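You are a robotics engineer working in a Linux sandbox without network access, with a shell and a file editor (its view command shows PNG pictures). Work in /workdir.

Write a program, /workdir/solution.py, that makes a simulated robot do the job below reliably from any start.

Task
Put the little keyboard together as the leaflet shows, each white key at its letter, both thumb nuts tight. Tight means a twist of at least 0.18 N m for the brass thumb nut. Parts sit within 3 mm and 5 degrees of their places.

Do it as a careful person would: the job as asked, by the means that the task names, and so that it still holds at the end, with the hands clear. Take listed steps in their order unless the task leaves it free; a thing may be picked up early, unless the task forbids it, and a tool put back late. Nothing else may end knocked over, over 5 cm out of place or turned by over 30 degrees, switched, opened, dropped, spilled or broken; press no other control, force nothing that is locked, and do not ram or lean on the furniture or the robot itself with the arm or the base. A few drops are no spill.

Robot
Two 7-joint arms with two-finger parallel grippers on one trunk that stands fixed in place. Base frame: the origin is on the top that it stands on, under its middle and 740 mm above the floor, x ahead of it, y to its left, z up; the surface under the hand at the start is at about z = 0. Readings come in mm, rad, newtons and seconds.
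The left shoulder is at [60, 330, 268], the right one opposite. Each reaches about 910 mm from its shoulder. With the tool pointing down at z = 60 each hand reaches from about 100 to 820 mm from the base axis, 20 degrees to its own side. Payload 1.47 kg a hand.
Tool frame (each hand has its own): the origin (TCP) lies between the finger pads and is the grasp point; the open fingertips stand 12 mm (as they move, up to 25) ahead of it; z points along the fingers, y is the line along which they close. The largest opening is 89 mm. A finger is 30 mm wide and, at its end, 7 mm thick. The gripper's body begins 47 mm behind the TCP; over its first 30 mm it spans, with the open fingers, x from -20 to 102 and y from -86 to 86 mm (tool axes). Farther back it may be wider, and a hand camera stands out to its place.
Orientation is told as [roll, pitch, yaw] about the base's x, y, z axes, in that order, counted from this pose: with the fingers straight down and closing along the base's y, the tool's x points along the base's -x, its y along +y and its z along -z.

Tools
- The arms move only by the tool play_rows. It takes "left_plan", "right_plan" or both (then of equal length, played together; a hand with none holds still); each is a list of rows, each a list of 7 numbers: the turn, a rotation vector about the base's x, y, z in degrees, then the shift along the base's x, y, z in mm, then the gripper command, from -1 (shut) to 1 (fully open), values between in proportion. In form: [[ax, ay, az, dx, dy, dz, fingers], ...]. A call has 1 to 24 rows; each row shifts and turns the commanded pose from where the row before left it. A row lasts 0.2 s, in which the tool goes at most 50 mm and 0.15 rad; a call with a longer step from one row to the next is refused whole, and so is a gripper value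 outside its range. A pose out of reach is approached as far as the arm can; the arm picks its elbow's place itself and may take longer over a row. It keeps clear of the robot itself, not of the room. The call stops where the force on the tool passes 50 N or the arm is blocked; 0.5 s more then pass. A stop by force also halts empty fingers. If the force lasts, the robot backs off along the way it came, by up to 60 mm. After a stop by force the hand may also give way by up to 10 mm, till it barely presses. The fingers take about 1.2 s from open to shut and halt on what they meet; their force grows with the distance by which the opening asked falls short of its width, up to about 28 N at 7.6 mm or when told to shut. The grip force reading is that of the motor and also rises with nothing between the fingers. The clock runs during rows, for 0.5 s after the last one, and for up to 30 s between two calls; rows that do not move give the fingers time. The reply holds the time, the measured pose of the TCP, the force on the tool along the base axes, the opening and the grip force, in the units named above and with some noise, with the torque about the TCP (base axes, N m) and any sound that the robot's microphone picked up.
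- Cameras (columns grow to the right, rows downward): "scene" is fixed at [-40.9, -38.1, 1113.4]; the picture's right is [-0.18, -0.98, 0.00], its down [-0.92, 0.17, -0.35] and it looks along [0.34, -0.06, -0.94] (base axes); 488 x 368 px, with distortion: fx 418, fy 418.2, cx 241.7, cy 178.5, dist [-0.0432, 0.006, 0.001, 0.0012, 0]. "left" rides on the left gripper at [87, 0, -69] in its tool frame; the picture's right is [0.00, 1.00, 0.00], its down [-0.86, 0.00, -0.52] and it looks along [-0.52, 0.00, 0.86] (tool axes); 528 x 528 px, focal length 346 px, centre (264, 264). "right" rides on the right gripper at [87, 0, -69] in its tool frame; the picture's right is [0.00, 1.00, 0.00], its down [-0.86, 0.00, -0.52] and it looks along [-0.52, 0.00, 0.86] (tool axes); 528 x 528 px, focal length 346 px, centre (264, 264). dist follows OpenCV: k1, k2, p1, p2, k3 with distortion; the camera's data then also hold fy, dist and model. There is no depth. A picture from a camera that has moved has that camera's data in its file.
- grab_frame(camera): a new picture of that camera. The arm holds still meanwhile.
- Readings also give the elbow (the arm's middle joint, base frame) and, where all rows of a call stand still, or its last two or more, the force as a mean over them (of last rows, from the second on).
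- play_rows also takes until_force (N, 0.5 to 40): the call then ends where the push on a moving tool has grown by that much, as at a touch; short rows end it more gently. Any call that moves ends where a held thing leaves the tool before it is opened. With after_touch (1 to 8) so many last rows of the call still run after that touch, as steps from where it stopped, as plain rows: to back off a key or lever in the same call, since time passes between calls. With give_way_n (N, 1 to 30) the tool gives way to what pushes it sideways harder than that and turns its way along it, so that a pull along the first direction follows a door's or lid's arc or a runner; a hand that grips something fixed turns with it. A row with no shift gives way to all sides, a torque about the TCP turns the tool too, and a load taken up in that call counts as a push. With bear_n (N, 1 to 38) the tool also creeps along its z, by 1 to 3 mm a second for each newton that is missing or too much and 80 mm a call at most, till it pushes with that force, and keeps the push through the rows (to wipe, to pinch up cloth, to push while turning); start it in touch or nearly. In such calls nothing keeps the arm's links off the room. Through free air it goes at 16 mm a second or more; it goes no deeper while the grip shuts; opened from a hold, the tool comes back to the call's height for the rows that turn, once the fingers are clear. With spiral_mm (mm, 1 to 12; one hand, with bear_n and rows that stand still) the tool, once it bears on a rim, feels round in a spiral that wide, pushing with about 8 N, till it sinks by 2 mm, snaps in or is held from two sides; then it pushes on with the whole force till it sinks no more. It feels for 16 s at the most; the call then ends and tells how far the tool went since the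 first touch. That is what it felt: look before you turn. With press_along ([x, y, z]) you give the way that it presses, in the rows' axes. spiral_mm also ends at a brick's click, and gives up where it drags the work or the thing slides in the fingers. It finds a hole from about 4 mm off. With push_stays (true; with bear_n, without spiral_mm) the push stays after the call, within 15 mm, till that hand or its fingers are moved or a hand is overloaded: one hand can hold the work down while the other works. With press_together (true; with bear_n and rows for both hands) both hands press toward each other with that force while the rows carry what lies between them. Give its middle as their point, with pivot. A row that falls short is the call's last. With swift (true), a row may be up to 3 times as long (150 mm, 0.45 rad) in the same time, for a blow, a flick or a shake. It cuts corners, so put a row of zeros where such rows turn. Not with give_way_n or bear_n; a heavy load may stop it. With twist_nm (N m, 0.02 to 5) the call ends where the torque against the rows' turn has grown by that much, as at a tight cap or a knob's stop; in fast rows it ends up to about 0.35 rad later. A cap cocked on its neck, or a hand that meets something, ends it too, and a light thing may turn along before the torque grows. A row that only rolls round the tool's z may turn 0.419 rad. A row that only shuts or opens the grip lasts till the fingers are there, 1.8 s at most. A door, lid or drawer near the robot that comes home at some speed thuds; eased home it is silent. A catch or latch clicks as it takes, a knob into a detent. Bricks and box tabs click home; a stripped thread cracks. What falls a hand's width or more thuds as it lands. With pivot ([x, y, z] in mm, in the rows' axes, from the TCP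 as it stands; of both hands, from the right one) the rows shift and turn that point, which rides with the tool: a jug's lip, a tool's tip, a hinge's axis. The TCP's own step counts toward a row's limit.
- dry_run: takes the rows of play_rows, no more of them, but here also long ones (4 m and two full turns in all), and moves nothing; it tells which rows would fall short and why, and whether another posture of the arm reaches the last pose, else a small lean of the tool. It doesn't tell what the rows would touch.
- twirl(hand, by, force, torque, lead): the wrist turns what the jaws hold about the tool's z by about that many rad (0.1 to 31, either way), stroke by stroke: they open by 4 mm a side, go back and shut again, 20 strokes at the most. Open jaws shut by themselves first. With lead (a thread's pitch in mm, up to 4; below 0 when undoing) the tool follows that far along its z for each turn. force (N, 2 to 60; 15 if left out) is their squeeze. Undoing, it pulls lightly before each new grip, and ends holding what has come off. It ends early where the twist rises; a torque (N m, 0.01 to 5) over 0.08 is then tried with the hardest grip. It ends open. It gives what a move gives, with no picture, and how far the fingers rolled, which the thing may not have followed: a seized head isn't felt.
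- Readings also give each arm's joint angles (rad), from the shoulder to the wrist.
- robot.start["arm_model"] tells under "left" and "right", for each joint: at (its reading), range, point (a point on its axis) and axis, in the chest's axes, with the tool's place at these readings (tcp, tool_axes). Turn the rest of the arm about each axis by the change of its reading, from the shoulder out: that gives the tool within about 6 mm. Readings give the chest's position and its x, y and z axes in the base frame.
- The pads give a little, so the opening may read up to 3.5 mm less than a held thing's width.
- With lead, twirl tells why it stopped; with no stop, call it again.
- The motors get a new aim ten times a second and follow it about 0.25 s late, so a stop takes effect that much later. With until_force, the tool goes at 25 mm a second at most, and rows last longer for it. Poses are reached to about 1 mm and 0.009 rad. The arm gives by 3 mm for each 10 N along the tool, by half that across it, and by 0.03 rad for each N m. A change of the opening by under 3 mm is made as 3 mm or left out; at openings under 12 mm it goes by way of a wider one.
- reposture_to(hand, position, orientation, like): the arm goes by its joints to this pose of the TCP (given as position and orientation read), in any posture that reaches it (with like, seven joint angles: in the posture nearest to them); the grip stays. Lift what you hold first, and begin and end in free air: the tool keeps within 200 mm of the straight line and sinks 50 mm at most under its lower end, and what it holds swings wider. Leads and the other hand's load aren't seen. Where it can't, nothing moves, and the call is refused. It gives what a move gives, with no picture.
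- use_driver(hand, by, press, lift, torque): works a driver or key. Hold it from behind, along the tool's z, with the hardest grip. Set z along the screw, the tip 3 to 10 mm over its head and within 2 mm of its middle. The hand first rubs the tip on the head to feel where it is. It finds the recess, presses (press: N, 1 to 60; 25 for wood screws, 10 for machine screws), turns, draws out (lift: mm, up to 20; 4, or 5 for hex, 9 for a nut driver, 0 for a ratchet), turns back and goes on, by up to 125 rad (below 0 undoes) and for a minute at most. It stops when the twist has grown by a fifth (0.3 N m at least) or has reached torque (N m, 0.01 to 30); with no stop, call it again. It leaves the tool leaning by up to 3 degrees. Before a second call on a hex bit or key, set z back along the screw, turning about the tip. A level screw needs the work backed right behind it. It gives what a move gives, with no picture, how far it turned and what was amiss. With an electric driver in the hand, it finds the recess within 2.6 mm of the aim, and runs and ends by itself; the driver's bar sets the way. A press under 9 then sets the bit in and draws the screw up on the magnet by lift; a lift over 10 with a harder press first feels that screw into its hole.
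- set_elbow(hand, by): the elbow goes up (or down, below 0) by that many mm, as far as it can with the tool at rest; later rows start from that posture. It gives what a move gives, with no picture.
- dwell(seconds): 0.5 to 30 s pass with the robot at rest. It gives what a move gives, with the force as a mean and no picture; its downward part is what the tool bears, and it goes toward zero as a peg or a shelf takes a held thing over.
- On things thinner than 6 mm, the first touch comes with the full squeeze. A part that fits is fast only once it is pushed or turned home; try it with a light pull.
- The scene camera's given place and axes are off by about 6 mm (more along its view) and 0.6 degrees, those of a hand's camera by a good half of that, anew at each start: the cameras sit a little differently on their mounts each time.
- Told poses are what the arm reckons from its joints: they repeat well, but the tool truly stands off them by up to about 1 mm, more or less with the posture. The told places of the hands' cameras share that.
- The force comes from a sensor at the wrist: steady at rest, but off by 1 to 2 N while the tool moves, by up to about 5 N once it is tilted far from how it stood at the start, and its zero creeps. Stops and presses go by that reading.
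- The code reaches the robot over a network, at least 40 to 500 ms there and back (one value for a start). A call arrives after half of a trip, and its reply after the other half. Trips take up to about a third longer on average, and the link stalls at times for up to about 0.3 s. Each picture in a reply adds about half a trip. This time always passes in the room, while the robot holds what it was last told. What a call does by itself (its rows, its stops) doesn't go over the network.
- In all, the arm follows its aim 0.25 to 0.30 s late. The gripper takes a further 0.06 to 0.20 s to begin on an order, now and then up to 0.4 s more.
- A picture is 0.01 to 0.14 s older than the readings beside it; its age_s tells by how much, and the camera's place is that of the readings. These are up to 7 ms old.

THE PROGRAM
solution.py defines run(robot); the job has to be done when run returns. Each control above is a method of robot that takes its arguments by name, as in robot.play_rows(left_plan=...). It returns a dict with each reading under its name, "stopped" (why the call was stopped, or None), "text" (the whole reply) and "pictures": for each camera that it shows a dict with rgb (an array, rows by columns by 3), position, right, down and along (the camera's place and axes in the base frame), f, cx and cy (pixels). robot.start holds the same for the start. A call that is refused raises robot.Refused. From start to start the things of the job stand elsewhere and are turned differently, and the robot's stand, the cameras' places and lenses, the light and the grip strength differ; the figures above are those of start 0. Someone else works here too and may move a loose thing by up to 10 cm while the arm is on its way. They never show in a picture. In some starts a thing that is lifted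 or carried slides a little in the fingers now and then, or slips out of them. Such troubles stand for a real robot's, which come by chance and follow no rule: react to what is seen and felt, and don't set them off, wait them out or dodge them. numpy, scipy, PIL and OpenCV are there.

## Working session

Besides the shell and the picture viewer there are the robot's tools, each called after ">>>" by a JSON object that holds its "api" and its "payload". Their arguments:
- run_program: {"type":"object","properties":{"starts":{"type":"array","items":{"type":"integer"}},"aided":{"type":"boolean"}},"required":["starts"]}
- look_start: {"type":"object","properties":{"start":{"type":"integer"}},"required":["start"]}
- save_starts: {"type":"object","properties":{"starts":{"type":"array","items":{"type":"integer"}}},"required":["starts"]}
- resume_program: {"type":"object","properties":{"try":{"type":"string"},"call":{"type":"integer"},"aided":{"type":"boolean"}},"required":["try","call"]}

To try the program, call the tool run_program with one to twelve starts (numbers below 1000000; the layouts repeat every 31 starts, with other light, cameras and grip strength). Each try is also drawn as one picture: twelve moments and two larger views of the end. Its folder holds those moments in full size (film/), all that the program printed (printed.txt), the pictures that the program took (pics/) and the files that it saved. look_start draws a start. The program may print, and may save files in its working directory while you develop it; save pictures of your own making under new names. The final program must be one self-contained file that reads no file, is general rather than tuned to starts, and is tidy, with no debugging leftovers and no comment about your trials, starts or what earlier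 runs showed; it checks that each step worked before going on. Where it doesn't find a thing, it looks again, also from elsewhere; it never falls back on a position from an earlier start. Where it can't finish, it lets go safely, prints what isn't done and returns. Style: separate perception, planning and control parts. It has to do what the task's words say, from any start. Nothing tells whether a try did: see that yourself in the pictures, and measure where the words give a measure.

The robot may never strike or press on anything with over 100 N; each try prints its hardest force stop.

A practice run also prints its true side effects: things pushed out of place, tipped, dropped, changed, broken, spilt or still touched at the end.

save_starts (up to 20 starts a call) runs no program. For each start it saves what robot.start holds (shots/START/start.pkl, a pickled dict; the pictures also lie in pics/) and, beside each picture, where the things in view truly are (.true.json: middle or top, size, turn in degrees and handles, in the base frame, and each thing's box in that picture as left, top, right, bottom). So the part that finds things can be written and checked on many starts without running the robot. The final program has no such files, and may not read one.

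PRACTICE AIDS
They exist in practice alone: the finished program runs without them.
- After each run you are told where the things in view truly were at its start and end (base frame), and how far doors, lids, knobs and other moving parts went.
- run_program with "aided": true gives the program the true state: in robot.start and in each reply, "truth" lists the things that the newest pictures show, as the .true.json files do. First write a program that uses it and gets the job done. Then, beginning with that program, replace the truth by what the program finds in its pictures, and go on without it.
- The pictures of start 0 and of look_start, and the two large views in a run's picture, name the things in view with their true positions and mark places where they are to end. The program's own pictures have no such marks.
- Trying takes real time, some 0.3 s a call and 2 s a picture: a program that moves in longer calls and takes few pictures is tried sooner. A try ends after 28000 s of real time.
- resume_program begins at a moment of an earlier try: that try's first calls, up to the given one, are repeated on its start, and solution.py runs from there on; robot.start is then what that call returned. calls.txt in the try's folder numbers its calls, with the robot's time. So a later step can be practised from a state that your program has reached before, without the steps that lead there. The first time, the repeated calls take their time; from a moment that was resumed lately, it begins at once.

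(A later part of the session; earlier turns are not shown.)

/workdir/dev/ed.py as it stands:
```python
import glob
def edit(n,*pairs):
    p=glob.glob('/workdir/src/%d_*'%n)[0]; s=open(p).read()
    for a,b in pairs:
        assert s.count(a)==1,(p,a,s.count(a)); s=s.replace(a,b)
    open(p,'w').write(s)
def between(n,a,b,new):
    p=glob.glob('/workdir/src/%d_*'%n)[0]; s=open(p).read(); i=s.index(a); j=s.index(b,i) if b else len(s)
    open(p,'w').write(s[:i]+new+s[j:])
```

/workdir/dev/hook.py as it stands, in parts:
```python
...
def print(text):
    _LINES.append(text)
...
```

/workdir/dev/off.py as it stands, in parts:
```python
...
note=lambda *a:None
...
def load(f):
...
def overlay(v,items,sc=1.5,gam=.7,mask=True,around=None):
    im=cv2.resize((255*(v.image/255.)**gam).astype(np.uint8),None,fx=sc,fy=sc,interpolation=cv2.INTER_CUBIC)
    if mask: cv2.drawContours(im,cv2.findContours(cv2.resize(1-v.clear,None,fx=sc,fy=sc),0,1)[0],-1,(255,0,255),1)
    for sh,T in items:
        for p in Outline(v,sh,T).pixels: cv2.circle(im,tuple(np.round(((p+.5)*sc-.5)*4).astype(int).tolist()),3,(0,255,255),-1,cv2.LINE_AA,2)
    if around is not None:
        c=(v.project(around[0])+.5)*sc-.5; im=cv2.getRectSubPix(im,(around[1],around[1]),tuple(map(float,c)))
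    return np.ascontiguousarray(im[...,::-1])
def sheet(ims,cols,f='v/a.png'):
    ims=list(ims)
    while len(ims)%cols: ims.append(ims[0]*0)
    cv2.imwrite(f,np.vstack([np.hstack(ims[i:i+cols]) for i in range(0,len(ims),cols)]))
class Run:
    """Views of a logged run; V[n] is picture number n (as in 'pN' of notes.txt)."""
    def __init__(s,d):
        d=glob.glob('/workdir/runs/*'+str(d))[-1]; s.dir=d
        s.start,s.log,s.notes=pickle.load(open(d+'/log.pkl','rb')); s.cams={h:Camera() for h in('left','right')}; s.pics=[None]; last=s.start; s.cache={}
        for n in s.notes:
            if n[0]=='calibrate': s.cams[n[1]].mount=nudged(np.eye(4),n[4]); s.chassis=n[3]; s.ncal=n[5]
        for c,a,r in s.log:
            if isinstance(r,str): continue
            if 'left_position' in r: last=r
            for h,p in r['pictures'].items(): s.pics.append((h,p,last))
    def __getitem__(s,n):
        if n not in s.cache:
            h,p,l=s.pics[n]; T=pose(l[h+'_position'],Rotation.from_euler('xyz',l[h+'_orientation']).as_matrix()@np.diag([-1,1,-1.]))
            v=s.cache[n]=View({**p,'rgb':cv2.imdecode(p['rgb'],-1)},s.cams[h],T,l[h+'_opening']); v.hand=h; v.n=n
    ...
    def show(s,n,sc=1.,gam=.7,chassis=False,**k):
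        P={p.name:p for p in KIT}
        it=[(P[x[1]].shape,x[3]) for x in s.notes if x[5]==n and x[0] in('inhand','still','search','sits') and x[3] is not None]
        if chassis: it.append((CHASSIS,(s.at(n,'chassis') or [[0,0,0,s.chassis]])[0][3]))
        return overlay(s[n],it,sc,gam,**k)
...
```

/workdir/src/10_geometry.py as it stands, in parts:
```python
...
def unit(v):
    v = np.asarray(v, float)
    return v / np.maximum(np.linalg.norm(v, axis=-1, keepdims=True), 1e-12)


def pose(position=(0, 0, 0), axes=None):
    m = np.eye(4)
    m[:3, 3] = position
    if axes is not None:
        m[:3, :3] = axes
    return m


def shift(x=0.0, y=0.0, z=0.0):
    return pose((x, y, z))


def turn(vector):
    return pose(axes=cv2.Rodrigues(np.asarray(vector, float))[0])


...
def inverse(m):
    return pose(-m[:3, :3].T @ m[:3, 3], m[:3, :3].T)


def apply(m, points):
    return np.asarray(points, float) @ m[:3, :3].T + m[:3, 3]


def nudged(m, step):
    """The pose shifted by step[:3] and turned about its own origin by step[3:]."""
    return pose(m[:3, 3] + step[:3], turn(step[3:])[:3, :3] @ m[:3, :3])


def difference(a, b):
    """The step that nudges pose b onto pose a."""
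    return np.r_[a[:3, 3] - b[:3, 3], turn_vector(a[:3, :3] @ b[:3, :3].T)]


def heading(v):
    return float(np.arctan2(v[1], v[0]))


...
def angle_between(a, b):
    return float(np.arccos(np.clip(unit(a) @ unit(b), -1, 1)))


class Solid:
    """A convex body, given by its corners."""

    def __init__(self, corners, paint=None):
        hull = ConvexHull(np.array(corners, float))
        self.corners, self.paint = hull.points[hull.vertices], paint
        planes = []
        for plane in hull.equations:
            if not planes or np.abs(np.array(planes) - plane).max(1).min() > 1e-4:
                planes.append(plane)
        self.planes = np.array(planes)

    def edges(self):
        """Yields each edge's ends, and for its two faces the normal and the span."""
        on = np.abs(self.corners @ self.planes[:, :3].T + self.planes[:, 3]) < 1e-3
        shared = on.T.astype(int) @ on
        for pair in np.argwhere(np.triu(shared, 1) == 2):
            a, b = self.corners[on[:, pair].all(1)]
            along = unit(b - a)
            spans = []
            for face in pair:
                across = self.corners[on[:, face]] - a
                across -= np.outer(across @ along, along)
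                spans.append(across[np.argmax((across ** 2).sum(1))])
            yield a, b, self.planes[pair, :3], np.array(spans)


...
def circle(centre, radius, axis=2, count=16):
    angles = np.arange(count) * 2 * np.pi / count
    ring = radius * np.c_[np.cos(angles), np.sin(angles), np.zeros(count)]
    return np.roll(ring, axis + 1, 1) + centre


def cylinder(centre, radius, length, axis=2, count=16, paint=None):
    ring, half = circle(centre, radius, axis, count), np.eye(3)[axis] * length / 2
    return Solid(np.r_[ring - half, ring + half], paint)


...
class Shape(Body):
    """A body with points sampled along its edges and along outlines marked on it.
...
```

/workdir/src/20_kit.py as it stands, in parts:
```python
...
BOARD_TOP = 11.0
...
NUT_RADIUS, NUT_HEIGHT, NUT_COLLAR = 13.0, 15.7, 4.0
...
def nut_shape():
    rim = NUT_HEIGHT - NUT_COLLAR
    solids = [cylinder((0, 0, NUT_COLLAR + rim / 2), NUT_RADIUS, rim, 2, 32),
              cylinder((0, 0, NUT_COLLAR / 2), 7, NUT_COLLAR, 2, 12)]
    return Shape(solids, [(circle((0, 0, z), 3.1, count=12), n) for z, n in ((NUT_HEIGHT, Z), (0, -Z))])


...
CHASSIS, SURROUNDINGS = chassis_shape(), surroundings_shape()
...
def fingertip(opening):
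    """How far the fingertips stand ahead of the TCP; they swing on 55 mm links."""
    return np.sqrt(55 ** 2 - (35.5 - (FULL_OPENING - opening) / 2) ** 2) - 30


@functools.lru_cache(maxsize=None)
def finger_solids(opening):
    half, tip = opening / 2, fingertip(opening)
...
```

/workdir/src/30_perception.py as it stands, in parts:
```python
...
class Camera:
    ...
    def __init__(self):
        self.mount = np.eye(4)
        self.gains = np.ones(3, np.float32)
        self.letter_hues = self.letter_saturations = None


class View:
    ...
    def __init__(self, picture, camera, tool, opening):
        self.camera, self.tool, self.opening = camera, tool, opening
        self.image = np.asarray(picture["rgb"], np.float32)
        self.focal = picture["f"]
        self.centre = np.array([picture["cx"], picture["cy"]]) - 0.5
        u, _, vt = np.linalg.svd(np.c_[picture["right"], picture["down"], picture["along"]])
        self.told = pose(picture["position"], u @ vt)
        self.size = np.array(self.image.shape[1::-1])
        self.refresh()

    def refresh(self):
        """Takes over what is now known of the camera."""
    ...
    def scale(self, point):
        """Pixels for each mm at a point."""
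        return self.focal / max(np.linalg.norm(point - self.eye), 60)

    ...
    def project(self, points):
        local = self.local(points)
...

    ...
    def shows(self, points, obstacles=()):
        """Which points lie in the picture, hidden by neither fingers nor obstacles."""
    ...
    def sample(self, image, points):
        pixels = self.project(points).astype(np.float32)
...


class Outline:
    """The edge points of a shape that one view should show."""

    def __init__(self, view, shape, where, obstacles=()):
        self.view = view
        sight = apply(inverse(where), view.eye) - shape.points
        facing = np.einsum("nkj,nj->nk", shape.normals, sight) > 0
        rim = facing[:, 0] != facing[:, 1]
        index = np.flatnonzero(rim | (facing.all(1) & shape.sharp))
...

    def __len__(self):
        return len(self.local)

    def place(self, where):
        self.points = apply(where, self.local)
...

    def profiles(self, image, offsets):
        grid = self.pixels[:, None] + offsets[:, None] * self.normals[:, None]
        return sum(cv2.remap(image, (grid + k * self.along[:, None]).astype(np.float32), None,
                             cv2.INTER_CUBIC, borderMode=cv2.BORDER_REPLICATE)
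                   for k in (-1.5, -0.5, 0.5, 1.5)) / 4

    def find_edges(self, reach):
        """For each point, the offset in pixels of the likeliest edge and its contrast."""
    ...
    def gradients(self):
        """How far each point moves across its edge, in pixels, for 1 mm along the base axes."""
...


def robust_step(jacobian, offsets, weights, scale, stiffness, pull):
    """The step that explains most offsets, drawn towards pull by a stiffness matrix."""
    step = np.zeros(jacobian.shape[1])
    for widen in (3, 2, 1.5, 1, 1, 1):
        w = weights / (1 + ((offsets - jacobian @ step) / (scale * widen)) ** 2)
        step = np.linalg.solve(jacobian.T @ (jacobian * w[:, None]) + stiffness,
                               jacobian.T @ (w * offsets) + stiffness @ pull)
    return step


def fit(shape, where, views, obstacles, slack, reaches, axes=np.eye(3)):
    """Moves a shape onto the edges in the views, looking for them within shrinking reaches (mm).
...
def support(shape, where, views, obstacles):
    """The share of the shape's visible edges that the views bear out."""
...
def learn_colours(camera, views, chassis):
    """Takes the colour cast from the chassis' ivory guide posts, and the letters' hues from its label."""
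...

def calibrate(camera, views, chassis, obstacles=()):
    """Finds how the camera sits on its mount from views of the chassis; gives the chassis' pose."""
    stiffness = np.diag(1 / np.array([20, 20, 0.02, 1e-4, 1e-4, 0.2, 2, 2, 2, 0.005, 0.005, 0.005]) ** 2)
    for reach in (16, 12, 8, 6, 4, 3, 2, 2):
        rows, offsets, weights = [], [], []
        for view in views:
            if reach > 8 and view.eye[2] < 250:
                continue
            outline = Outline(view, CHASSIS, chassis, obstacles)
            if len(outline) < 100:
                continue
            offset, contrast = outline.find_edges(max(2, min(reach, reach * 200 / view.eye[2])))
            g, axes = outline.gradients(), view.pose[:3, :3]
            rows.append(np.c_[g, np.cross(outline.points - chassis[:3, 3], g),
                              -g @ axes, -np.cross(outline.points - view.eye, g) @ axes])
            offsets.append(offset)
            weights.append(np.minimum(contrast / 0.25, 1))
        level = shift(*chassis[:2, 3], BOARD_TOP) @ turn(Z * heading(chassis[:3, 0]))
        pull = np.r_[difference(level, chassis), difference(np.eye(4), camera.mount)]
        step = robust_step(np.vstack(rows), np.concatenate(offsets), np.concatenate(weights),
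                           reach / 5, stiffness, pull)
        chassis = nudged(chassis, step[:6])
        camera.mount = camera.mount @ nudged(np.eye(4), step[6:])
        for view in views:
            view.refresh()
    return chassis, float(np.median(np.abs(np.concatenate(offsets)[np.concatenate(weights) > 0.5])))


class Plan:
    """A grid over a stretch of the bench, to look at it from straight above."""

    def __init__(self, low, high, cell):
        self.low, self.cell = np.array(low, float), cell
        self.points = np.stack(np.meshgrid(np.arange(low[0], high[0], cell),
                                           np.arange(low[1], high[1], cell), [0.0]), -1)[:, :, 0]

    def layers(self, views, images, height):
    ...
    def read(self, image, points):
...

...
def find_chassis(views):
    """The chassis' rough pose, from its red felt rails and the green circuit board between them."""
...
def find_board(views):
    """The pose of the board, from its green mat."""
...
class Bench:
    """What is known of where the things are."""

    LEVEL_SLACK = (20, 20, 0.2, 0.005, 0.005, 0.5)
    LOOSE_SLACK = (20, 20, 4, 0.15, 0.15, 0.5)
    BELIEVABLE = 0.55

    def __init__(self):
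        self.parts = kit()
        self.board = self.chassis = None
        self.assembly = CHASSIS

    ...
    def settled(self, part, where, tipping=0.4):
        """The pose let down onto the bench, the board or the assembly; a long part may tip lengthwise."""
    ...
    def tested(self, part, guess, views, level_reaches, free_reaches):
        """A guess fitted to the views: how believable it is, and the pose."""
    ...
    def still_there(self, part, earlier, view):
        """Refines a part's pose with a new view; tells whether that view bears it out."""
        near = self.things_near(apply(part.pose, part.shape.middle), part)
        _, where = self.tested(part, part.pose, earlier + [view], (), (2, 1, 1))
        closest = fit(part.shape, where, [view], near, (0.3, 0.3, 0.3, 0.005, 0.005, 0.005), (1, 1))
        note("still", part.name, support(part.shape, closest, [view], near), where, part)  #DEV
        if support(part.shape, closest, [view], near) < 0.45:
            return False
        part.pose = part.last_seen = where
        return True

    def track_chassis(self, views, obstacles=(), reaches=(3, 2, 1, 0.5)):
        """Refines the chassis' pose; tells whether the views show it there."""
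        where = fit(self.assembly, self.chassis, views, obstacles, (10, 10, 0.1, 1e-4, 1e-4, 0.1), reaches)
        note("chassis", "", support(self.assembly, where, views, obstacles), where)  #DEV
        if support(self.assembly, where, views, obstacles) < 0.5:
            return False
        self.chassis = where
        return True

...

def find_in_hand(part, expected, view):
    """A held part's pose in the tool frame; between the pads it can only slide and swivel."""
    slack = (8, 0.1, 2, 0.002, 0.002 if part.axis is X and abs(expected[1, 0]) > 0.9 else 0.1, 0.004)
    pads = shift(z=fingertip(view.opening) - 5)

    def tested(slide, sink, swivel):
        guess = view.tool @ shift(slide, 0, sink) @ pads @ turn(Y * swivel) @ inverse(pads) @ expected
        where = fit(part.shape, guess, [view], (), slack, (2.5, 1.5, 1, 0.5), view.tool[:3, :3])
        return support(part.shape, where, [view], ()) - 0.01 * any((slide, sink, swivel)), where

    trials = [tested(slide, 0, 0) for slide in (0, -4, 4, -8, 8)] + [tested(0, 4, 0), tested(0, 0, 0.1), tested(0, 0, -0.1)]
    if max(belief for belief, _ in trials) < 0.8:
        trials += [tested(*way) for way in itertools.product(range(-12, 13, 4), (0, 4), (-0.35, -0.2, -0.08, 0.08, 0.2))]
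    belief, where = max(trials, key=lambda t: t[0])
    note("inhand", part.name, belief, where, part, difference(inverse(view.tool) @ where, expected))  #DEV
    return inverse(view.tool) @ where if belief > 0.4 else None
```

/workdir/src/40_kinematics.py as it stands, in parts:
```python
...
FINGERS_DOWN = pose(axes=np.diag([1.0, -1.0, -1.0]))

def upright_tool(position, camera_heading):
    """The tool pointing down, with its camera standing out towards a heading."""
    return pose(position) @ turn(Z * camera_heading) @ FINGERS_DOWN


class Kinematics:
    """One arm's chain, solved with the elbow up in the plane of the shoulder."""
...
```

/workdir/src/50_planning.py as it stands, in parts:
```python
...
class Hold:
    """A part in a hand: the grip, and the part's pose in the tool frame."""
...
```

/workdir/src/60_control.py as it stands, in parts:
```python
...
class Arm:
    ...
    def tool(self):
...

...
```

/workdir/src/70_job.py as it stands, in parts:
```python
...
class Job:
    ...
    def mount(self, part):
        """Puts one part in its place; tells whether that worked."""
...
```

View /workdir/v/a.png

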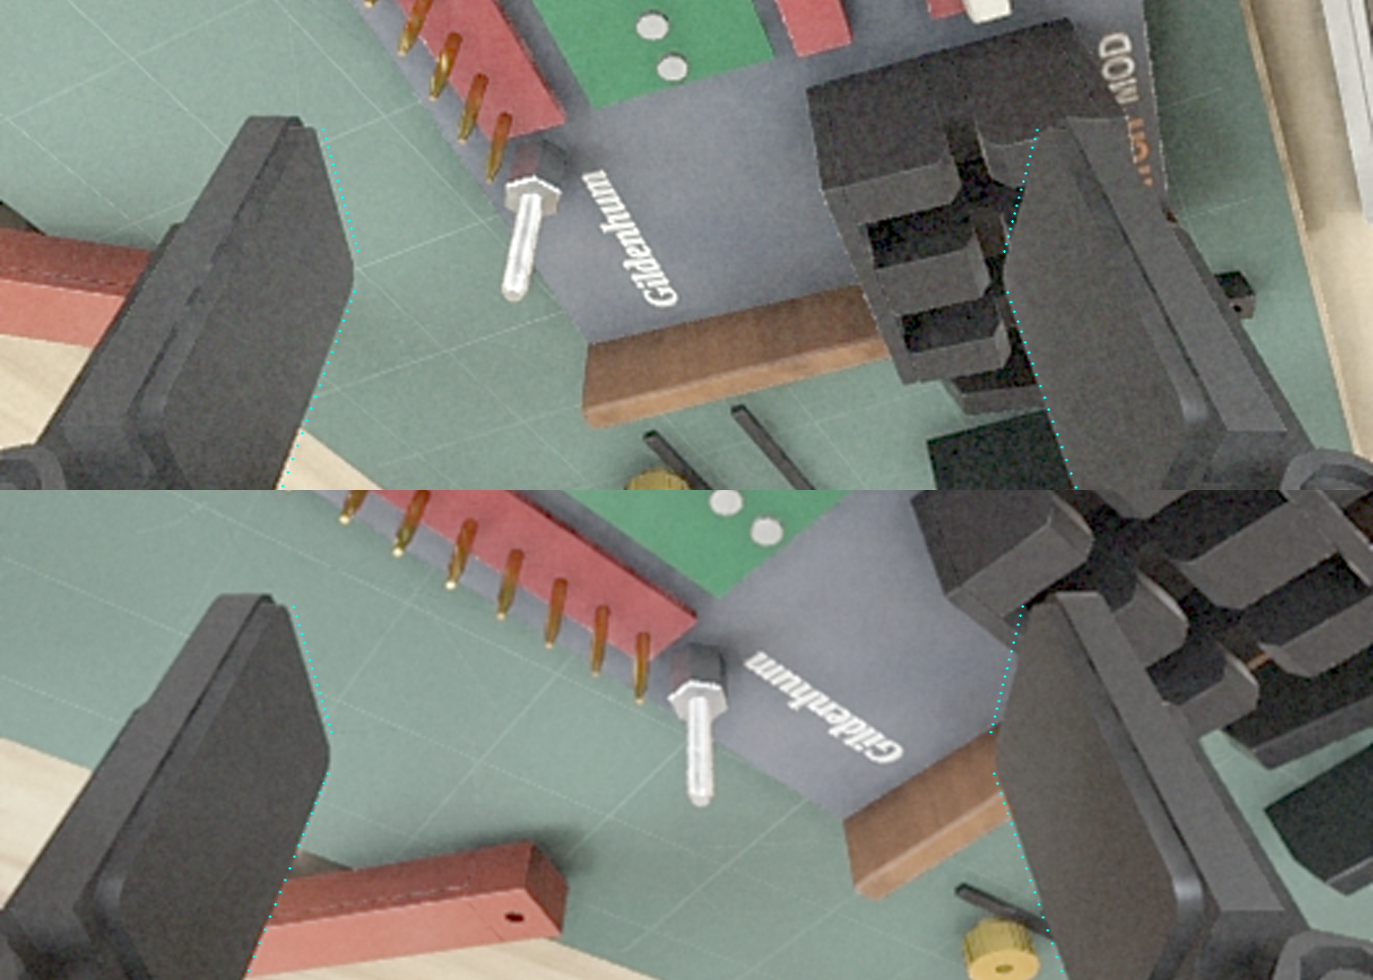

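```bash
cd /workdir && cat > /tmp/e.py <<'E'
import sys; sys.path.insert(0,'/workdir/dev')
from ed import *
edit(20,('''@functools.lru_cache(maxsize=None)
def hand_shape(''','''def pad_edges(opening):
    """Points on the edges of the pads that stand out in the hand's picture, their tangents, and the way out."""
    tip = fingertip(opening) - 2
    rows = [((x, s * opening / 2, tip), X, Z) for s in (-1, 1) for x in np.arange(-11, 12, 1.5)]
    rows += [((-14.35, s * opening / 2, tip - z), Z, -X) for s in (-1, 1) for z in np.arange(3, 30, 1.5)]
    return [np.array(column) for column in zip(*rows)]


@functools.lru_cache(maxsize=None)
def hand_shape('''))
edit(30,('''        self.mount = np.eye(4)
        self.gains''','''        self.told_place, self.mount = None, np.eye(4)
        self.gains'''),
('''        self.camera, self.tool, self.opening = camera, tool, opening
''','''        self.camera, self.opening = camera, opening
'''),
('''        self.size = np.array(self.image.shape[1::-1])
''','''        if camera.told_place is None:
            camera.told_place = inverse(tool) @ self.told
        self.tool = self.told @ inverse(camera.told_place)
        self.size = np.array(self.image.shape[1::-1])
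'''))
between(30,'class Outline:','    def __len__','''class Edges:
    """Points on the edges of a thing, as they fall in one view."""

    def __init__(self, view, points, tangents, where):
        self.view, self.points = view, apply(where, points)
        self.pixels = view.project(self.points)
        self.along = unit(view.project(apply(where, points + tangents)) - self.pixels)
        self.normals = self.along[:, ::-1] * (1, -1)

''')
between(30,'    def __len__','    def profiles','''    def __len__(self):
        return len(self.points)

''')
edit(30,('''def robust_step(''','''class Outline(Edges):
    """The edges of a shape that one view should show."""

    def __init__(self, view, shape, where, obstacles=()):
        sight = apply(inverse(where), view.eye) - shape.points
        facing = np.einsum("nkj,nj->nk", shape.normals, sight) > 0
        rim = facing[:, 0] != facing[:, 1]
        index = np.flatnonzero(rim | (facing.all(1) & shape.sharp))
        edges = Edges(view, shape.points[index], shape.tangents[index], where)
        spans = view.project(apply(where, shape.points[index, None] + shape.spans[index])) - edges.pixels[:, None]
        keep = rim[index] | (np.abs(np.einsum("nkj,nj->nk", spans, edges.normals)).min(1) > 3)
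        keep[keep] = view.shows(edges.points[keep], [(shape, where), *obstacles])
        index = index[keep]
        super().__init__(view, shape.points[index], shape.tangents[index], where)
        self.weights = np.where((rim | shape.marked)[index], 1, 0.4)


def robust_step('''))
between(30,'def calibrate(','class Plan:','''def find_fingers(camera, views):
    """Shifts the camera on its mount until the open pads are where the views show their dark edges."""
    view = views[0]
    light = cv2.GaussianBlur(np.mean([np.log(v.image.mean(2) + 10) for v in views], 0), (0, 0), 1.0)
    points, _, outwards = pad_edges(view.opening)
    shifts = np.array(list(itertools.product(np.arange(-12, 12.1, 0.75), np.arange(-12, 12.1, 0.75), range(-16, 17))))
    seen = [apply(view.tool, points + 2 * side * outwards) - (shifts @ view.pose[:3, :3].T)[:, None] for side in (1, -1)]
    contrast = np.concatenate([np.minimum(view.sample(light, outer) - view.sample(light, inner), 1).mean(1)
                               for outer, inner in zip(*(np.array_split(s, 4) for s in seen))])
    camera.mount = camera.mount @ pose(shifts[contrast.argmax()])
    for view in views:
        view.refresh()


def calibrate(camera, views, chassis):
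    """Finds how the camera sits on its mount from views of the chassis and the open pads.

    Gives the chassis' pose and the error that is left, in pixels.
    """
    stiffness = np.diag(1 / np.array([20, 20, 0.02, 1e-4, 1e-4, 0.2, 2, 2, 2, 0.005, 0.005, 0.005]) ** 2)
    for reach in (10, 8, 6, 6, 4, 3, 2, 2):
        rows, offsets, weights = [], [], []
        for view in views:
            outline, pads = Outline(view, CHASSIS, chassis), Edges(view, *pad_edges(view.opening)[:2], view.tool)
            for edges, span, weight in ((outline, min(reach, reach * 200 / view.eye[2]), 1), (pads, 2.5, 8)):
                if len(edges) > 60:
                    offset, contrast = edges.find_edges(max(2, span))
                    g, axes = edges.gradients(), view.pose[:3, :3]
                    rows.append(np.c_[np.c_[g, np.cross(edges.points - chassis[:3, 3], g)] * (edges is outline),
                                      -g @ axes, -np.cross(edges.points - view.eye, g) @ axes])
                    offsets.append(offset)
                    weights.append(weight * np.minimum(contrast / 0.25, 1))
        offsets, weights = np.concatenate(offsets), np.concatenate(weights)
        level = shift(*chassis[:2, 3], BOARD_TOP) @ turn(Z * heading(chassis[:3, 0]))
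        pull = np.r_[difference(level, chassis), difference(np.eye(4), camera.mount)]
        step = robust_step(np.vstack(rows), offsets, weights, reach / 5, stiffness, pull)
        chassis = nudged(chassis, step[:6])
        camera.mount = camera.mount @ nudged(np.eye(4), step[6:])
        for view in views:
            view.refresh()
    return chassis, float(np.median(np.abs(offsets[weights > 0.5])))


''')
edit(40,('''def upright_tool(position, camera_heading):
    """The tool pointing down, with its camera standing out towards a heading."""
    return pose(position) @ turn(Z * camera_heading) @ FINGERS_DOWN


''',''))
E
python3 /tmp/e.py; cat > dev/t_cal2.py <<'E'
exec(open('dev/off.py').read())
import json
sets=[]
for s in(4,9,12,21):
    V,cams,_,truth,_=load(f'runs/010_start{s}/data.pkl'); sets.append((s,cams,[v for v in V if v.tag in('survey','cal')]))
for s in(128,133,136,145):
    R=Run(s); sets.append((s,R.cams,[R[n] for n in range(1,R.ncal+1)]))
out={}
for s,cams,V in sets:
    old={h:difference(cams[h].mount,np.eye(4)) for h in cams}
    for h in cams: cams[h].mount=np.eye(4)
    for v in V: v.refresh()
    sw=[v for v in V if v.eye[2]>380]; t=time.time()
    for h in cams: find_fingers(cams[h],[v for v in sw if v.hand==h])
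    t1=time.time()-t
    c=find_chassis(sw); c0=c=fit(CHASSIS,c,sw,(),Bench.LEVEL_SLACK,(8,6,4,3))
    tr=json.load(open(glob.glob(f'shots/{s%31}/**/*scene.true.json',recursive=True)[0])); tr=[x for x in (tr if isinstance(tr,list) else tr['things']) if 'chassis' in x['name']][0]
    print(s,tr['centre'],tr['yaw'],c[:3,3].round(1),np.degrees(heading(c[:3,0])).round(2),round(t1,1))
    for h in ('right','left'):
        p=cams[h].mount[:3,3].copy()
        c,e=calibrate(cams[h],[v for v in V if v.hand==h],c0); d=difference(cams[h].mount,np.eye(4))
        print('  ',h,c[:3,3].round(1),np.degrees(heading(c[:3,0])).round(2),round(e,2),p,d[:3].round(1),(d[3:]*1000).round(),'old',old[h][:3].round(1),(old[h][3:]*1000).round())
    out[s]=(c,{h:cams[h].mount for h in cams})
pickle.dump(out,open('dev/cal2.pkl','wb'))
E
python3 dev/t_cal2.py
```

```text
4 [445.0, 150.0, 40.0] -90.0 [444.4 147.3  10.5] -90.2 0.4
   right [445.1 149.2  10.9] -90.38 0.44 [-0.75  0.    0.  ] [ 0.   0.1 -0.2] [-1. -7. -0.] old [-0.8  1.3 -0.5] [ 3. -4. -1.]
   left [444.6 150.5  11. ] -90.02 0.45 [ 2.25  3.   -5.  ] [ 2.7  2.5 -5.9] [-1. -8. -3.] old [ 1.3  3.  -6. ] [ 1. -4. -4.]
9 [480.0, -35.0, 40.0] 83.0 [478.4 -35.7  11. ] 82.62 0.4
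   right [479.8 -35.   11.1] 82.72 0.33 [ 3.   -0.75 -1.  ] [ 2.8 -0.  -1.4] [ 5.  0. -2.] old [ 3.3 -0.6 -0.7] [ 4. -1. -2.]
   left [480.3 -35.3  11.1] 82.54 0.36 [ 0.75 -2.25 -3.  ] [ 1.3 -1.8 -3. ] [ 6. -4. -0.] old [ 1.2 -3.4 -3. ] [ 1. -2. -3.]
12 [395.0, -100.0, 40.0] -90.0 [ 395.1 -100.9   10.9] -90.19 0.4
   right [ 395.3 -100.    11. ] -89.94 0.29 [ 0.75 -3.    6.  ] [ 1.  -1.6  5.9] [ 7. -3. -7.] old [ 0.9 -1.3  5.8] [ 7. -3. -6.]
   left [394.6 -99.2  10.9] -89.99 0.43 [ 1.5  -2.25  1.  ] [-0.1 -2.   1. ] [-5. 12. -3.] old [ 0.3 -0.3  0.5] [ 1. 10. -1.]
21 [445.0, 150.0, 40.0] -90.0 [445.5 148.1  11.5] -90.06 0.4
   right [445.2 150.4  11. ] -89.97 0.45 [ 4.5   0.75 -5.  ] [ 3.8  0.5 -5.8] [-2.  4.  4.] old [ 2.8  0.  -5.9] [-4.  8.  3.]
   left [445.2 150.8  11. ] -90.0 0.31 [-0.75  1.5   2.  ] [0.4 2.4 2.1] [  1. -10.  -1.] old [-0.5  2.1  2.1] [ 0. -7. -2.]
128 [445.0, 150.0, 40.0] -90.0 [444.9 151.4  10.7] -90.12 0.4
   right [445.  150.3  11. ] -90.16 0.32 [-3.75  1.5  -2.  ] [-2.8  0.8 -1.3] [-6. -8.  3.] old [ 0.2 -5.4 -3.7] [-23. -15.   6.]
   left [444.7 150.2  11. ] -89.99 0.36 [ 0. -3. -2.] [-0.6 -2.4 -2.1] [ 1.  4. -3.] old [-1.8 -2.  -1.8] [ 3.  8. -3.]
133 [480.0, -35.0, 40.0] 83.0 [479.2 -35.3  10.8] 82.89 0.4
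   right [479.6 -35.6  11. ] 82.73 0.29 [2.25 1.5  2.  ] [2.5 1.4 0.7] [ 3. -3.  3.] old [2.9 0.8 0.2] [ 1. -4.  4.]
   left [479.7 -35.4  11. ] 82.58 0.34 [ 0.  0. -9.] [ 1.5  0.9 -9. ] [ 5. -7. 10.] old [ 0.4 -0.2 -9.2] [ 2. -3.  9.]
136 [395.0, -100.0, 40.0] -90.0 [ 393.8 -101.    10.6] -90.08 0.4
   right [ 395.1 -100.5   11. ] -90.02 0.39 [-0.75 -0.75  0.  ] [-0.9 -0.3 -0.1] [5. 0. 1.] old [-0.5  1.5  0.6] [5. 1. 4.]
   left [ 394.5 -100.2   10.9] -90.02 0.26 [ 0.75  0.75 -2.  ] [ 0.2  1.4 -2.6] [4. 5. 2.] old [-0.2  1.4 -2.8] [4. 6. 1.]
145 [445.0, 150.0, 40.0] -90.0 [446.2 150.6  10.7] -89.92 0.4
   right [445.4 149.4  11. ] -89.89 0.4 [ 0.    2.25 -3.  ] [-1.1  2.5 -3.8] [ 6.  6. -3.] old [ 0.6  1.8 -4. ] [ 3. -1. -2.]
   left [445.5 149.9  11.1] -89.86 0.39 [0.   0.75 3.  ] [-0.1  0.5  2.9] [-2.  3. -2.] old [ 1.1 -0.5  2.5] [-5. -0. -2.]
```

```bash
cd /workdir && python3 - <<'E'
s=open('dev/off.py').read()
s=s.replace("""        for c,a,r in s.log:
""","""        k=int(d.split('start')[-1]); C=pickle.load(open('/workdir/dev/cal2.pkl','rb'))
        if '/011_' in d:
            s.chassis=C[k][0]
            for h in s.cams: s.cams[h].mount=C[k][1][h]
        for c,a,r in s.log:
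""").replace("""s.pics.append((h,p,last))
""","""s.pics.append((h,p,last))
        if hasattr(s,'ncal'):
            for h in s.cams: learn_colours(s.cams[h],[s[n] for n in range(1,s.ncal+1) if s.pics[n][0]==h],s.chassis)
""")
open('dev/off.py','w').write(s)
E
cat > dev/t9.py <<'E'
exec(open('dev/off.py').read())
R=Run(133)
ims=[]
for n in (161,162,163,167):
    v=R[n]; T=[x for x in R.notes if x[5]==n and 'nut' in x[1]][0][3]
    for it in ([],):
        ims.append(overlay(v,it,4.5*2.9/v.scale(T[:3,3]),.8,False,around=(apply(T,(0,0,8)),480)))
sheet(ims,4)
E
python3 dev/t9.py; python3 - <<'E'
import json,glob
tr=json.load(open(glob.glob('/workdir/shots/9/**/*scene.true.json',recursive=True)[0]))
for x in (tr if isinstance(tr,list) else tr['things']):
    if 'nut' in x['name'] or 'wheel' in x['name']: print(x)
E
```

```text
{'name': 'pitch wheel', 'centre': [240.0, -409.0, 36.0], 'size': [30.0, 49.0, 49.0], 'yaw': -149.0, 'tilt': 0, 'foot_top_z': [11.0, 60.0], 'box': [362, 220, 379, 232]}
```

View /workdir/v/a.png

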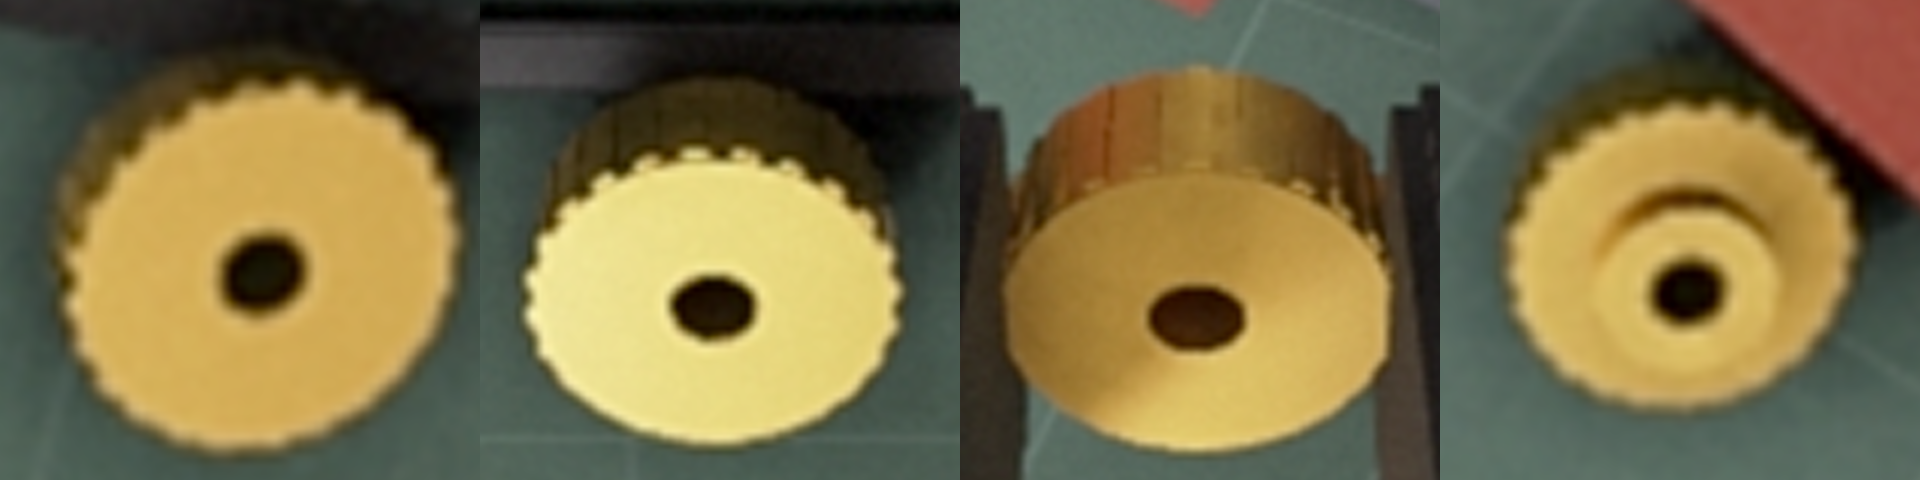

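```bash
cd /workdir && cat > /tmp/e.py <<'E'
import sys; sys.path.insert(0,'/workdir/dev')
from ed import *
between(20,'def nut_shape','    return Shape(solids, [(circle((0, 0, z), 3.1','''def nut_shape():
    rim = [circle((0, 0, z), NUT_RADIUS - knurl, count=32) for z, knurl in ((NUT_COLLAR, 0.2), (NUT_HEIGHT, 0.55))]
    solids = [Solid(np.vstack(rim)), cylinder((0, 0, NUT_COLLAR / 2), 7, NUT_COLLAR, 2, 12)]
''')
between(30,'def support(','def learn_colours','''def support(shape, where, views, obstacles):
    """The share of the shape's visible edges that the views bear out; rare directions count for more."""
    found, sought = 0.0, 5.0
    for view in views:
        outline = Outline(view, shape, where, obstacles)
        if len(outline):
            tolerance = 0.6 + 0.3 * view.scale(outline.points.mean(0))
            offset, contrast = outline.find_edges(2 * tolerance)
            usual = np.cov(np.r_[outline.normals, -outline.normals].T, bias=True) + 0.03 * np.eye(2)
            weights = outline.weights * (outline.normals @ np.linalg.inv(usual) * outline.normals).sum(1) / 2
            found += weights @ (np.minimum(contrast / 0.11, 1) ** 2 / (1 + (offset / tolerance) ** 4))
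            sought += weights.sum()
    return found / sought


''')
E
python3 /tmp/e.py
cat > dev/t_hand.py <<'E'
exec(open('dev/off.py').read())
cases=[]
for s in (128,133,136,145):
    R=Run(s); B=Bench(); B.chassis=R.chassis; B.board=find_board([R[n] for n in range(1,R.ncal+1) if R[n].eye[2]>380])
    for x in R.notes:
        if x[0]=='still': st=x
        if x[0]=='grasp':
            p=PART[x[1]]; n=st[5]; _,W=B.tested(p,st[3],[R[n-2],R[n-1],R[n]],(),(2,1,1))
            act=inverse(x[3])@W
            nom=min((Hold(p,g,sy).pose for g in p.grips for sy in p.symmetries),key=lambda h:np.linalg.norm(difference(act@inverse(h),np.eye(4))*[1,1,1,100,100,100]))
            exp=nudged(np.eye(4),difference(act@inverse(nom),np.eye(4))*[1,0,1,0,1,0])@nom
            k=0
        if x[0]=='inhand':
            if k<2: cases.append((s,x[5],p.name,exp,nom))
            k+=1
pickle.dump(cases,open('dev/hand.pkl','wb')); print(len(cases))
E
python3 dev/t_hand.py
cat > dev/t_hand2.py <<'E'
exec(open('dev/off.py').read())
RR={s:Run(s) for s in (128,133,136,145)}
for s,n,name,exp,nom in pickle.load(open('dev/hand.pkl','rb')):
    v=RR[s][n]; p=PART[name]; M=pose(p.shape.middle)
    out=''
    for slack in ((2,.5,.1,.002,.005,.006),(3,.5,3,.002,.05,.006)):
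        W=fit(p.shape,v.tool@exp,[v],(),slack,(2,1.2,.7,.5),v.tool[:3,:3]); d=difference(inverse(v.tool)@W@M,exp@M)
        out+=' | %.2f %5.1f %4.1f %4.1f %4.0f %3.0f'%(support(p.shape,W,[v],()),*d[:3],d[4]*1e3,d[5]*1e3)
    d=difference(exp@M,nom@M)
    print(s,n,name[-7:],'%4.1f %4.1f %4.0f'%(d[0],d[2],d[4]*1e3),out)
E
python3 dev/t_hand2.py | awk 'NR%2==1'
```

```text
91
128 18 e key C  0.3 -0.4  -10  | 0.90  -0.6 -0.1 -0.0   -3   2 | 0.92  -0.1 -0.1 -1.2   10   2
128 26 e key C -1.2 -0.5   -1  | 0.80  -1.5 -0.2 -0.0   -1   6 | 0.81  -1.0 -0.2 -1.1   14   6
128 34 e key C -1.7  0.4  -10  | 0.81  -1.5 -0.1 -0.0    1   4 | 0.82  -1.1 -0.1 -0.8   12   4
128 42 e key C -1.5 -1.0    1  | 0.85  -1.2 -0.1 -0.0   -1   6 | 0.89  -0.7 -0.2 -1.1   11   5
133 19 e key C  0.2 -0.6    4  | 0.91   0.4 -0.1 -0.0   -1   3 | 0.92   0.6 -0.0 -0.5    6   3
133 26 e key D -0.0 -0.3    6  | 0.87   0.4  0.1 -0.0   -1   2 | 0.88   0.6  0.0 -0.7    8   2
133 33 e key E -0.2 -0.1    2  | 0.79   0.2  0.1 -0.0   -2   0 | 0.80   0.3  0.1 -0.5    0   0
133 40 e key F -0.6 -0.5    4  | 0.85   0.2 -0.1 -0.0   -2   4 | 0.87  -0.0 -0.1  0.6  -13   5
133 47 e key G -0.4 -1.0    7  | 0.91   0.2  0.0  0.0   -0   1 | 0.89   0.2  0.1  0.5   -8   1
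133 54 e key A  0.2 -0.3    5  | 0.85  -0.0  0.1 -0.0   -2  -0 | 0.84   0.1  0.1 -0.3   -1   0
133 64 e key B -0.2 -0.0    3  | 0.80   0.4  0.0 -0.0   -2   2 | 0.83   0.4 -0.0 -0.2   -9   2
133 71  key C'  0.1 -0.0    2  | 0.94   0.2  0.0  0.0   -1   1 | 0.94   0.1  0.0  0.1   -3   1
133 78 k key 1  0.2  0.5    8  | 0.83  -0.6 -0.1 -0.0   -1   1 | 0.83  -0.7 -0.1  0.1   -7   2
133 83 k key 1 -0.2  0.1   -4  | 0.90   0.3 -0.0  0.0    1   4 | 0.89   0.3 -0.0 -0.5   16   4
133 90 k key 2 -0.5  0.8   -2  | 0.87   0.3 -0.0 -0.0    1  -5 | 0.92   0.2 -0.0  0.5   11  -4
133 97 k key 3  0.1  0.0    5  | 0.86   0.1 -0.0 -0.0   -1  -4 | 0.90   0.3  0.1 -1.0   11  -3
133 107 k key 4  0.6  0.3  -11  | 0.81   0.0  0.5 -0.0    0   7 | 0.82   0.1  0.4 -0.3    6   7
133 117 k key 5 -0.2  0.0   -4  | 0.90   0.1 -0.0  0.0    1   0 | 0.90   0.1 -0.0 -0.0    6   0
133 124 h wheel -0.3  0.4    0  | 0.81   0.6 -0.1  0.0   -0  -0 | 0.84   0.1 -0.1  0.8   -3  -0
133 131 n wheel  0.7 -0.7    2  | 0.77   0.5  0.1  0.0    0   0 | 0.79   0.2  0.2  0.3    3   0
133 143 n wheel -0.2  0.8    2  | 0.72   0.5  0.3 -0.0    0   1 | 0.73   1.2  0.2 -0.6    4   1
133 156 e cover -0.5 -0.7   -3  | 0.86   0.2 -0.1  0.0   -4   0 | 0.91  -0.6 -0.1  0.5  -12   1
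133 163 b nut 1 -0.2 -0.9  -47  | 0.55   0.5 -0.0  0.0    0  -0 | 0.75  -1.2 -0.0  2.1   29  -0
136 19 e key C  0.5  0.1   -2  | 0.92   0.0 -0.1  0.0    2   1 | 0.92  -0.0 -0.1  0.2    1   1
136 26 e key D -0.1 -0.4    0  | 0.91   0.4 -0.1  0.0    1   1 | 0.91   0.3 -0.1  0.2   -1   1
136 33 e key E  0.5 -0.0    1  | 0.92  -0.0  0.1  0.0    0  -3 | 0.92   0.0  0.1 -0.1    2  -3
136 40 e key F  0.3 -0.3    1  | 0.88   0.2 -0.0  0.0    2   1 | 0.90  -0.1 -0.0  0.9   -7   1
136 47 e key G  0.2  0.5   -1  | 0.92   0.3 -0.1  0.0   -1   1 | 0.92   0.3 -0.1  0.2   -5   1
136 54 e key A  0.6 -0.1   -3  | 0.93   0.3 -0.1  0.0    1   0 | 0.93   0.3 -0.1  0.3   -2   0
136 61 e key B  0.6 -0.5    2  | 0.91  -0.1  0.0 -0.0   -1  -1 | 0.92  -0.1  0.0  0.2   -6  -1
136 71  key C' -0.0  0.3   -2  | 0.92   0.1 -0.0 -0.0   -0  -0 | 0.92   0.1 -0.0 -0.0   -0  -0
136 78 k key 1 -0.8  4.0   -6  | 0.67   0.0 -0.5 -0.0   -0  -5 | 0.75   0.2 -0.5 -0.4  -21  -5
136 88 k key 2  2.3 -0.7    6  | 0.74   0.2 -0.1  0.0   -0  -4 | 0.79   0.2 -0.1  0.2  -23  -4
136 95 k key 3  1.0 -0.4   -7  | 0.82   0.2 -0.1  0.0    1   3 | 0.86  -0.1 -0.0  0.8   -5   4
136 102 k key 4  1.5 -0.2    3  | 0.81   0.6 -0.0  0.0   -0   4 | 0.84   0.4 -0.0  0.7   -4   4
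136 112 k key 5  1.6  0.3    5  | 0.79   0.3 -0.1  0.0   -0   1 | 0.87  -0.0 -0.0  1.4  -11   2
136 119 h wheel  1.6 -0.0   -6  | 0.75   0.8 -0.4  0.0    0  -1 | 0.76   0.7 -0.4  0.1    4  -1
136 131 h wheel  2.0  0.7    0  | 0.77   0.5  0.1 -0.0    0   0 | 0.77   1.7  0.1 -2.1    3   0
145 19 e key C -0.8 -0.9    3  | 0.89   0.7 -0.1 -0.0   -0  -1 | 0.92   1.1 -0.1 -0.8   10  -1
145 26 e key D -0.6 -0.7    8  | 0.90   0.8 -0.0  0.0    1  -3 | 0.90   0.8 -0.0 -0.2    4  -3
145 33 e key E -0.5 -0.7    2  | 0.88   0.4  0.1 -0.0    0  -5 | 0.90   0.5  0.1 -0.5    7  -5
145 45 e key F -0.0 -1.0    6  | 0.91   0.8 -0.0 -0.0   -2  -1 | 0.91   0.8 -0.0  0.2   -8  -1
145 50 e key F -1.0 -0.1   -1  | 0.85  -0.0 -0.0 -0.0   -1  -1 | 0.85   0.4 -0.1 -1.3   14  -2
145 58 e key F -0.3  0.3    3  | 0.86  -0.0 -0.0 -0.0   -1  -2 | 0.87   0.2 -0.1 -0.6    6  -2
145 66 e key F  0.1 -0.3   -4  | 0.88   0.1 -0.0 -0.0   -0  -2 | 0.88   0.2 -0.1 -0.4    5  -2
145 71 e key F -0.4  0.1   -1  | 0.88   0.4 -0.1 -0.0   -1  -2 | 0.92   0.7 -0.1 -0.9    9  -3
```

```bash
cd /workdir && cat > /tmp/e.py <<'E'
import sys; sys.path.insert(0,'/workdir/dev')
from ed import *
between(30,'def find_in_hand(',None,'''def find_in_hand(part, expected, view):
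    """A held part's pose in the tool frame; between the pads it can only slide and swivel.

    One view tells little of depth, so the part is taken not to have slid unless the view says so.
    """
    pads = shift(z=fingertip(view.opening) - 5)
    swivels = part.axis is None or abs(expected[1, :3] @ part.axis) < 0.9
    firm, loose = (2, 0.5, 0.1, 0.002, 0.005, 0.006), (2, 0.5, 2, 0.002, 0.1 if swivels else 0.002, 0.006)

    def tested(slide, sink, swivel, slack):
        guess = view.tool @ pads @ turn(Y * swivel) @ inverse(pads) @ shift(slide, 0, sink) @ expected
        where = fit(part.shape, guess, [view], (), slack, (2.5, 1.5, 0.8, 0.5), view.tool[:3, :3])
        moved = difference(inverse(view.tool @ pads) @ where @ inverse(expected) @ pads, np.eye(4))
        doubt = 0.06 * (slack is loose) + 0.008 * np.linalg.norm(moved[:3]) + 0.1 * abs(moved[4])
        return support(part.shape, where, [view], ()) - doubt, where

    trials = [tested(0, 0, 0, firm), tested(0, 0, 0, loose)]
    for angles in ((0,), (-0.1, 0.1), (-0.2, 0.2), (-0.33, 0.33), (-0.48, 0.48))[:5 if swivels else 1]:
        if max(belief for belief, _ in trials) < (0.7 if any(angles) else 0.78):
            trials += [tested(*way, loose) for way in itertools.product(range(-12, 13, 3), (-3, 0, 3, 6), angles)]
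    belief, where = max(trials, key=lambda t: t[0])
    note("inhand", part.name, belief, where, part, difference(inverse(view.tool) @ where, expected))  #DEV
    return inverse(view.tool) @ where if belief > 0.4 else None
''')
edit(30,('''        _, where = self.tested(part, part.pose, earlier + [view], (), (2, 1, 1))
''','''        _, where = self.tested(part, part.pose, earlier + [view], (), (2, 1, 1))
        flat = self.settled(part, levelled(where, part.shape.middle), 0)
        if np.abs(apply(flat, part.shape.corners) - apply(where, part.shape.corners)).max() < 2:
            where = fit(part.shape, flat, earlier + [view], near, self.FLAT_SLACK, (2, 1, 1))
'''),
('''    LEVEL_SLACK =''','''    FLAT_SLACK = (10, 10, 0.1, 1e-4, 1e-4, 0.1)
    LEVEL_SLACK ='''),
('obstacles, (10, 10, 0.1, 1e-4, 1e-4, 0.1), reaches)','obstacles, self.FLAT_SLACK, reaches)'))
edit(10,('''class Solid:''','''def levelled(m, centre):
    """The pose tipped about a point of its own until its steepest axis is plumb."""
    steepest = np.abs(m[2, :3]).argmax()
    up = m[:3, steepest] * np.sign(m[2, steepest])
    return nudged(m @ pose(centre), np.r_[0, 0, 0, unit(np.cross(up, Z)) * angle_between(up, Z)]) @ pose(-centre)


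class Solid:'''))
E
python3 /tmp/e.py
cat > dev/t_hand3.py <<'E'
exec(open('dev/off.py').read())
RR={s:Run(s) for s in (133,136,145)}; rng=np.random.default_rng(1); t=time.time(); bad=0;N=0
for s,n,name,exp,nom in pickle.load(open('dev/hand.pkl','rb')):
    if s==128: continue
    v=RR[s][n]; p=PART[name]
    if 'nut' in name: exp=nom
    ref=find_in_hand(p,exp,v); d=difference(ref,exp)
    if abs(d[2])>.6 or abs(d[0])>1.2: print('MOVED',s,n,name,d.round(2))
    if n%3 and 'nut' not in name and 'wheel' not in name: continue
    w=(rng.uniform(-6,6),rng.uniform(0,5),rng.uniform(-.2,.2)*(rng.random()<.6)); P=shift(z=19)
    e=inverse(P@turn(Y*w[2])@inverse(P)@shift(w[0],0,w[1]))@ref
    f=find_in_hand(p,e,v); N+=1
    d=difference(f,ref) if f is not None else np.ones(6)*99
    if abs(d[0])>1.2 or abs(d[2])>2.5: bad+=1; print(s,n,name,np.round(w,2),d[[0,2,4]].round(2))
print(bad,N,time.time()-t)
E
python3 dev/t_hand3.py; cat dev/t_plan.py; grep "modul" runs/011_start136/notes.txt | head -3
```

```text
MOVED 133 103 black key 4 [-0.89  0.3   0.77  0.   -0.01 -0.  ]
133 132 modulation wheel [-3.7   4.01 -0.12] [ 1.29 -9.41  0.12]
MOVED 133 163 thumb nut 1 [-3.51 -0.11  3.07  0.   -0.03  0.  ]
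MOVED 133 164 thumb nut 1 [-3.51 -0.07  3.09 -0.   -0.03 -0.  ]
MOVED 136 78 black key 1 [-1.31 -0.78  5.72 -0.   -0.09 -0.01]
MOVED 136 88 black key 2 [-0.23 -0.29  1.34  0.   -0.02 -0.  ]
MOVED 136 112 black key 5 [-0.18  0.09  1.83 -0.   -0.01  0.  ]
MOVED 136 113 black key 5 [-0.11  0.1   1.63 -0.   -0.01  0.  ]
MOVED 136 120 pitch wheel [-2.12 -0.55  5.49  0.    0.   -0.  ]
136 120 pitch wheel [-2.91  3.82  0.08] [ 1.96 -3.92 -0.08]
136 131 pitch wheel [-1.49  2.1   0.07] [ 1.25 -1.97 -0.07]
136 132 pitch wheel [1.04 4.2  0.09] [ 2.44 -4.82 -0.09]
145 66 white key F [-5.07  2.44 -0.11] [ 0.58 -2.99  0.02]
5 36 13.953216314315796
__name__='x'; exec(open('dev/t_find.py').read())
for s in sys.argv[1:]:
    V,cams,ch,truth,start=load(f'runs/010_start{s}/data.pkl')
    for h in cams: learn_colours(cams[h],[v for v in V if v.hand==h],ch)
    S=[v for v in V if v.tag=='survey']; b=Bench(); b.chassis=ch; b.board=find_board(S)
    for p in b.parts: b.search(p,S,b.whole_plan())
    K=[Kinematics(start,n) for n in('left','right')]; P=Planner(b,K); print(s)
    for p in b.parts:
        if p.pose is None: print(p.name,'missing'); continue
        t=time.time(); r=P.pick(p,p.pose)
        if r is None: print(p.name,'NO PLAN',time.time()-t); continue
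        a,h,o=r; se=P.seating(a,h); T=p.pose@inverse(h.pose); x=''
        if not se:
            if h.grip.along[2]<0: x=P.resting_place(a,h); x='relay %s'%(None if x is None else x[:3,3].round())
            else: x=P.handover(a,h); x='handover %s %s seats %s'%(a.solve(x[0]).round(1),P.other(a).solve(x[1]).round(1),P.seating(P.other(a),x[2]) is not None)
        print('%s %.2f %s g%s lean %.1f o%.0f drop %s %s %.1fs'%(p.name.replace('key ',''),p.belief,'LR'[int(a.side<0)],h.grip.tool[:3,3].round().astype(int),lean(T),o,se and se[1],x,time.time()-t)); b.set_seated(p,p.seat)
  #34 p15 search modulation wheel 0.64 [113.7, -443.1, 13.5] yaw -23.8 tilt 79.2
  #459 p142 search modulation wheel 0.78 [117.1, -441.3, 15.5] yaw -17.3 tilt 69.0
modulation wheel: no hand can take it where it lies
```

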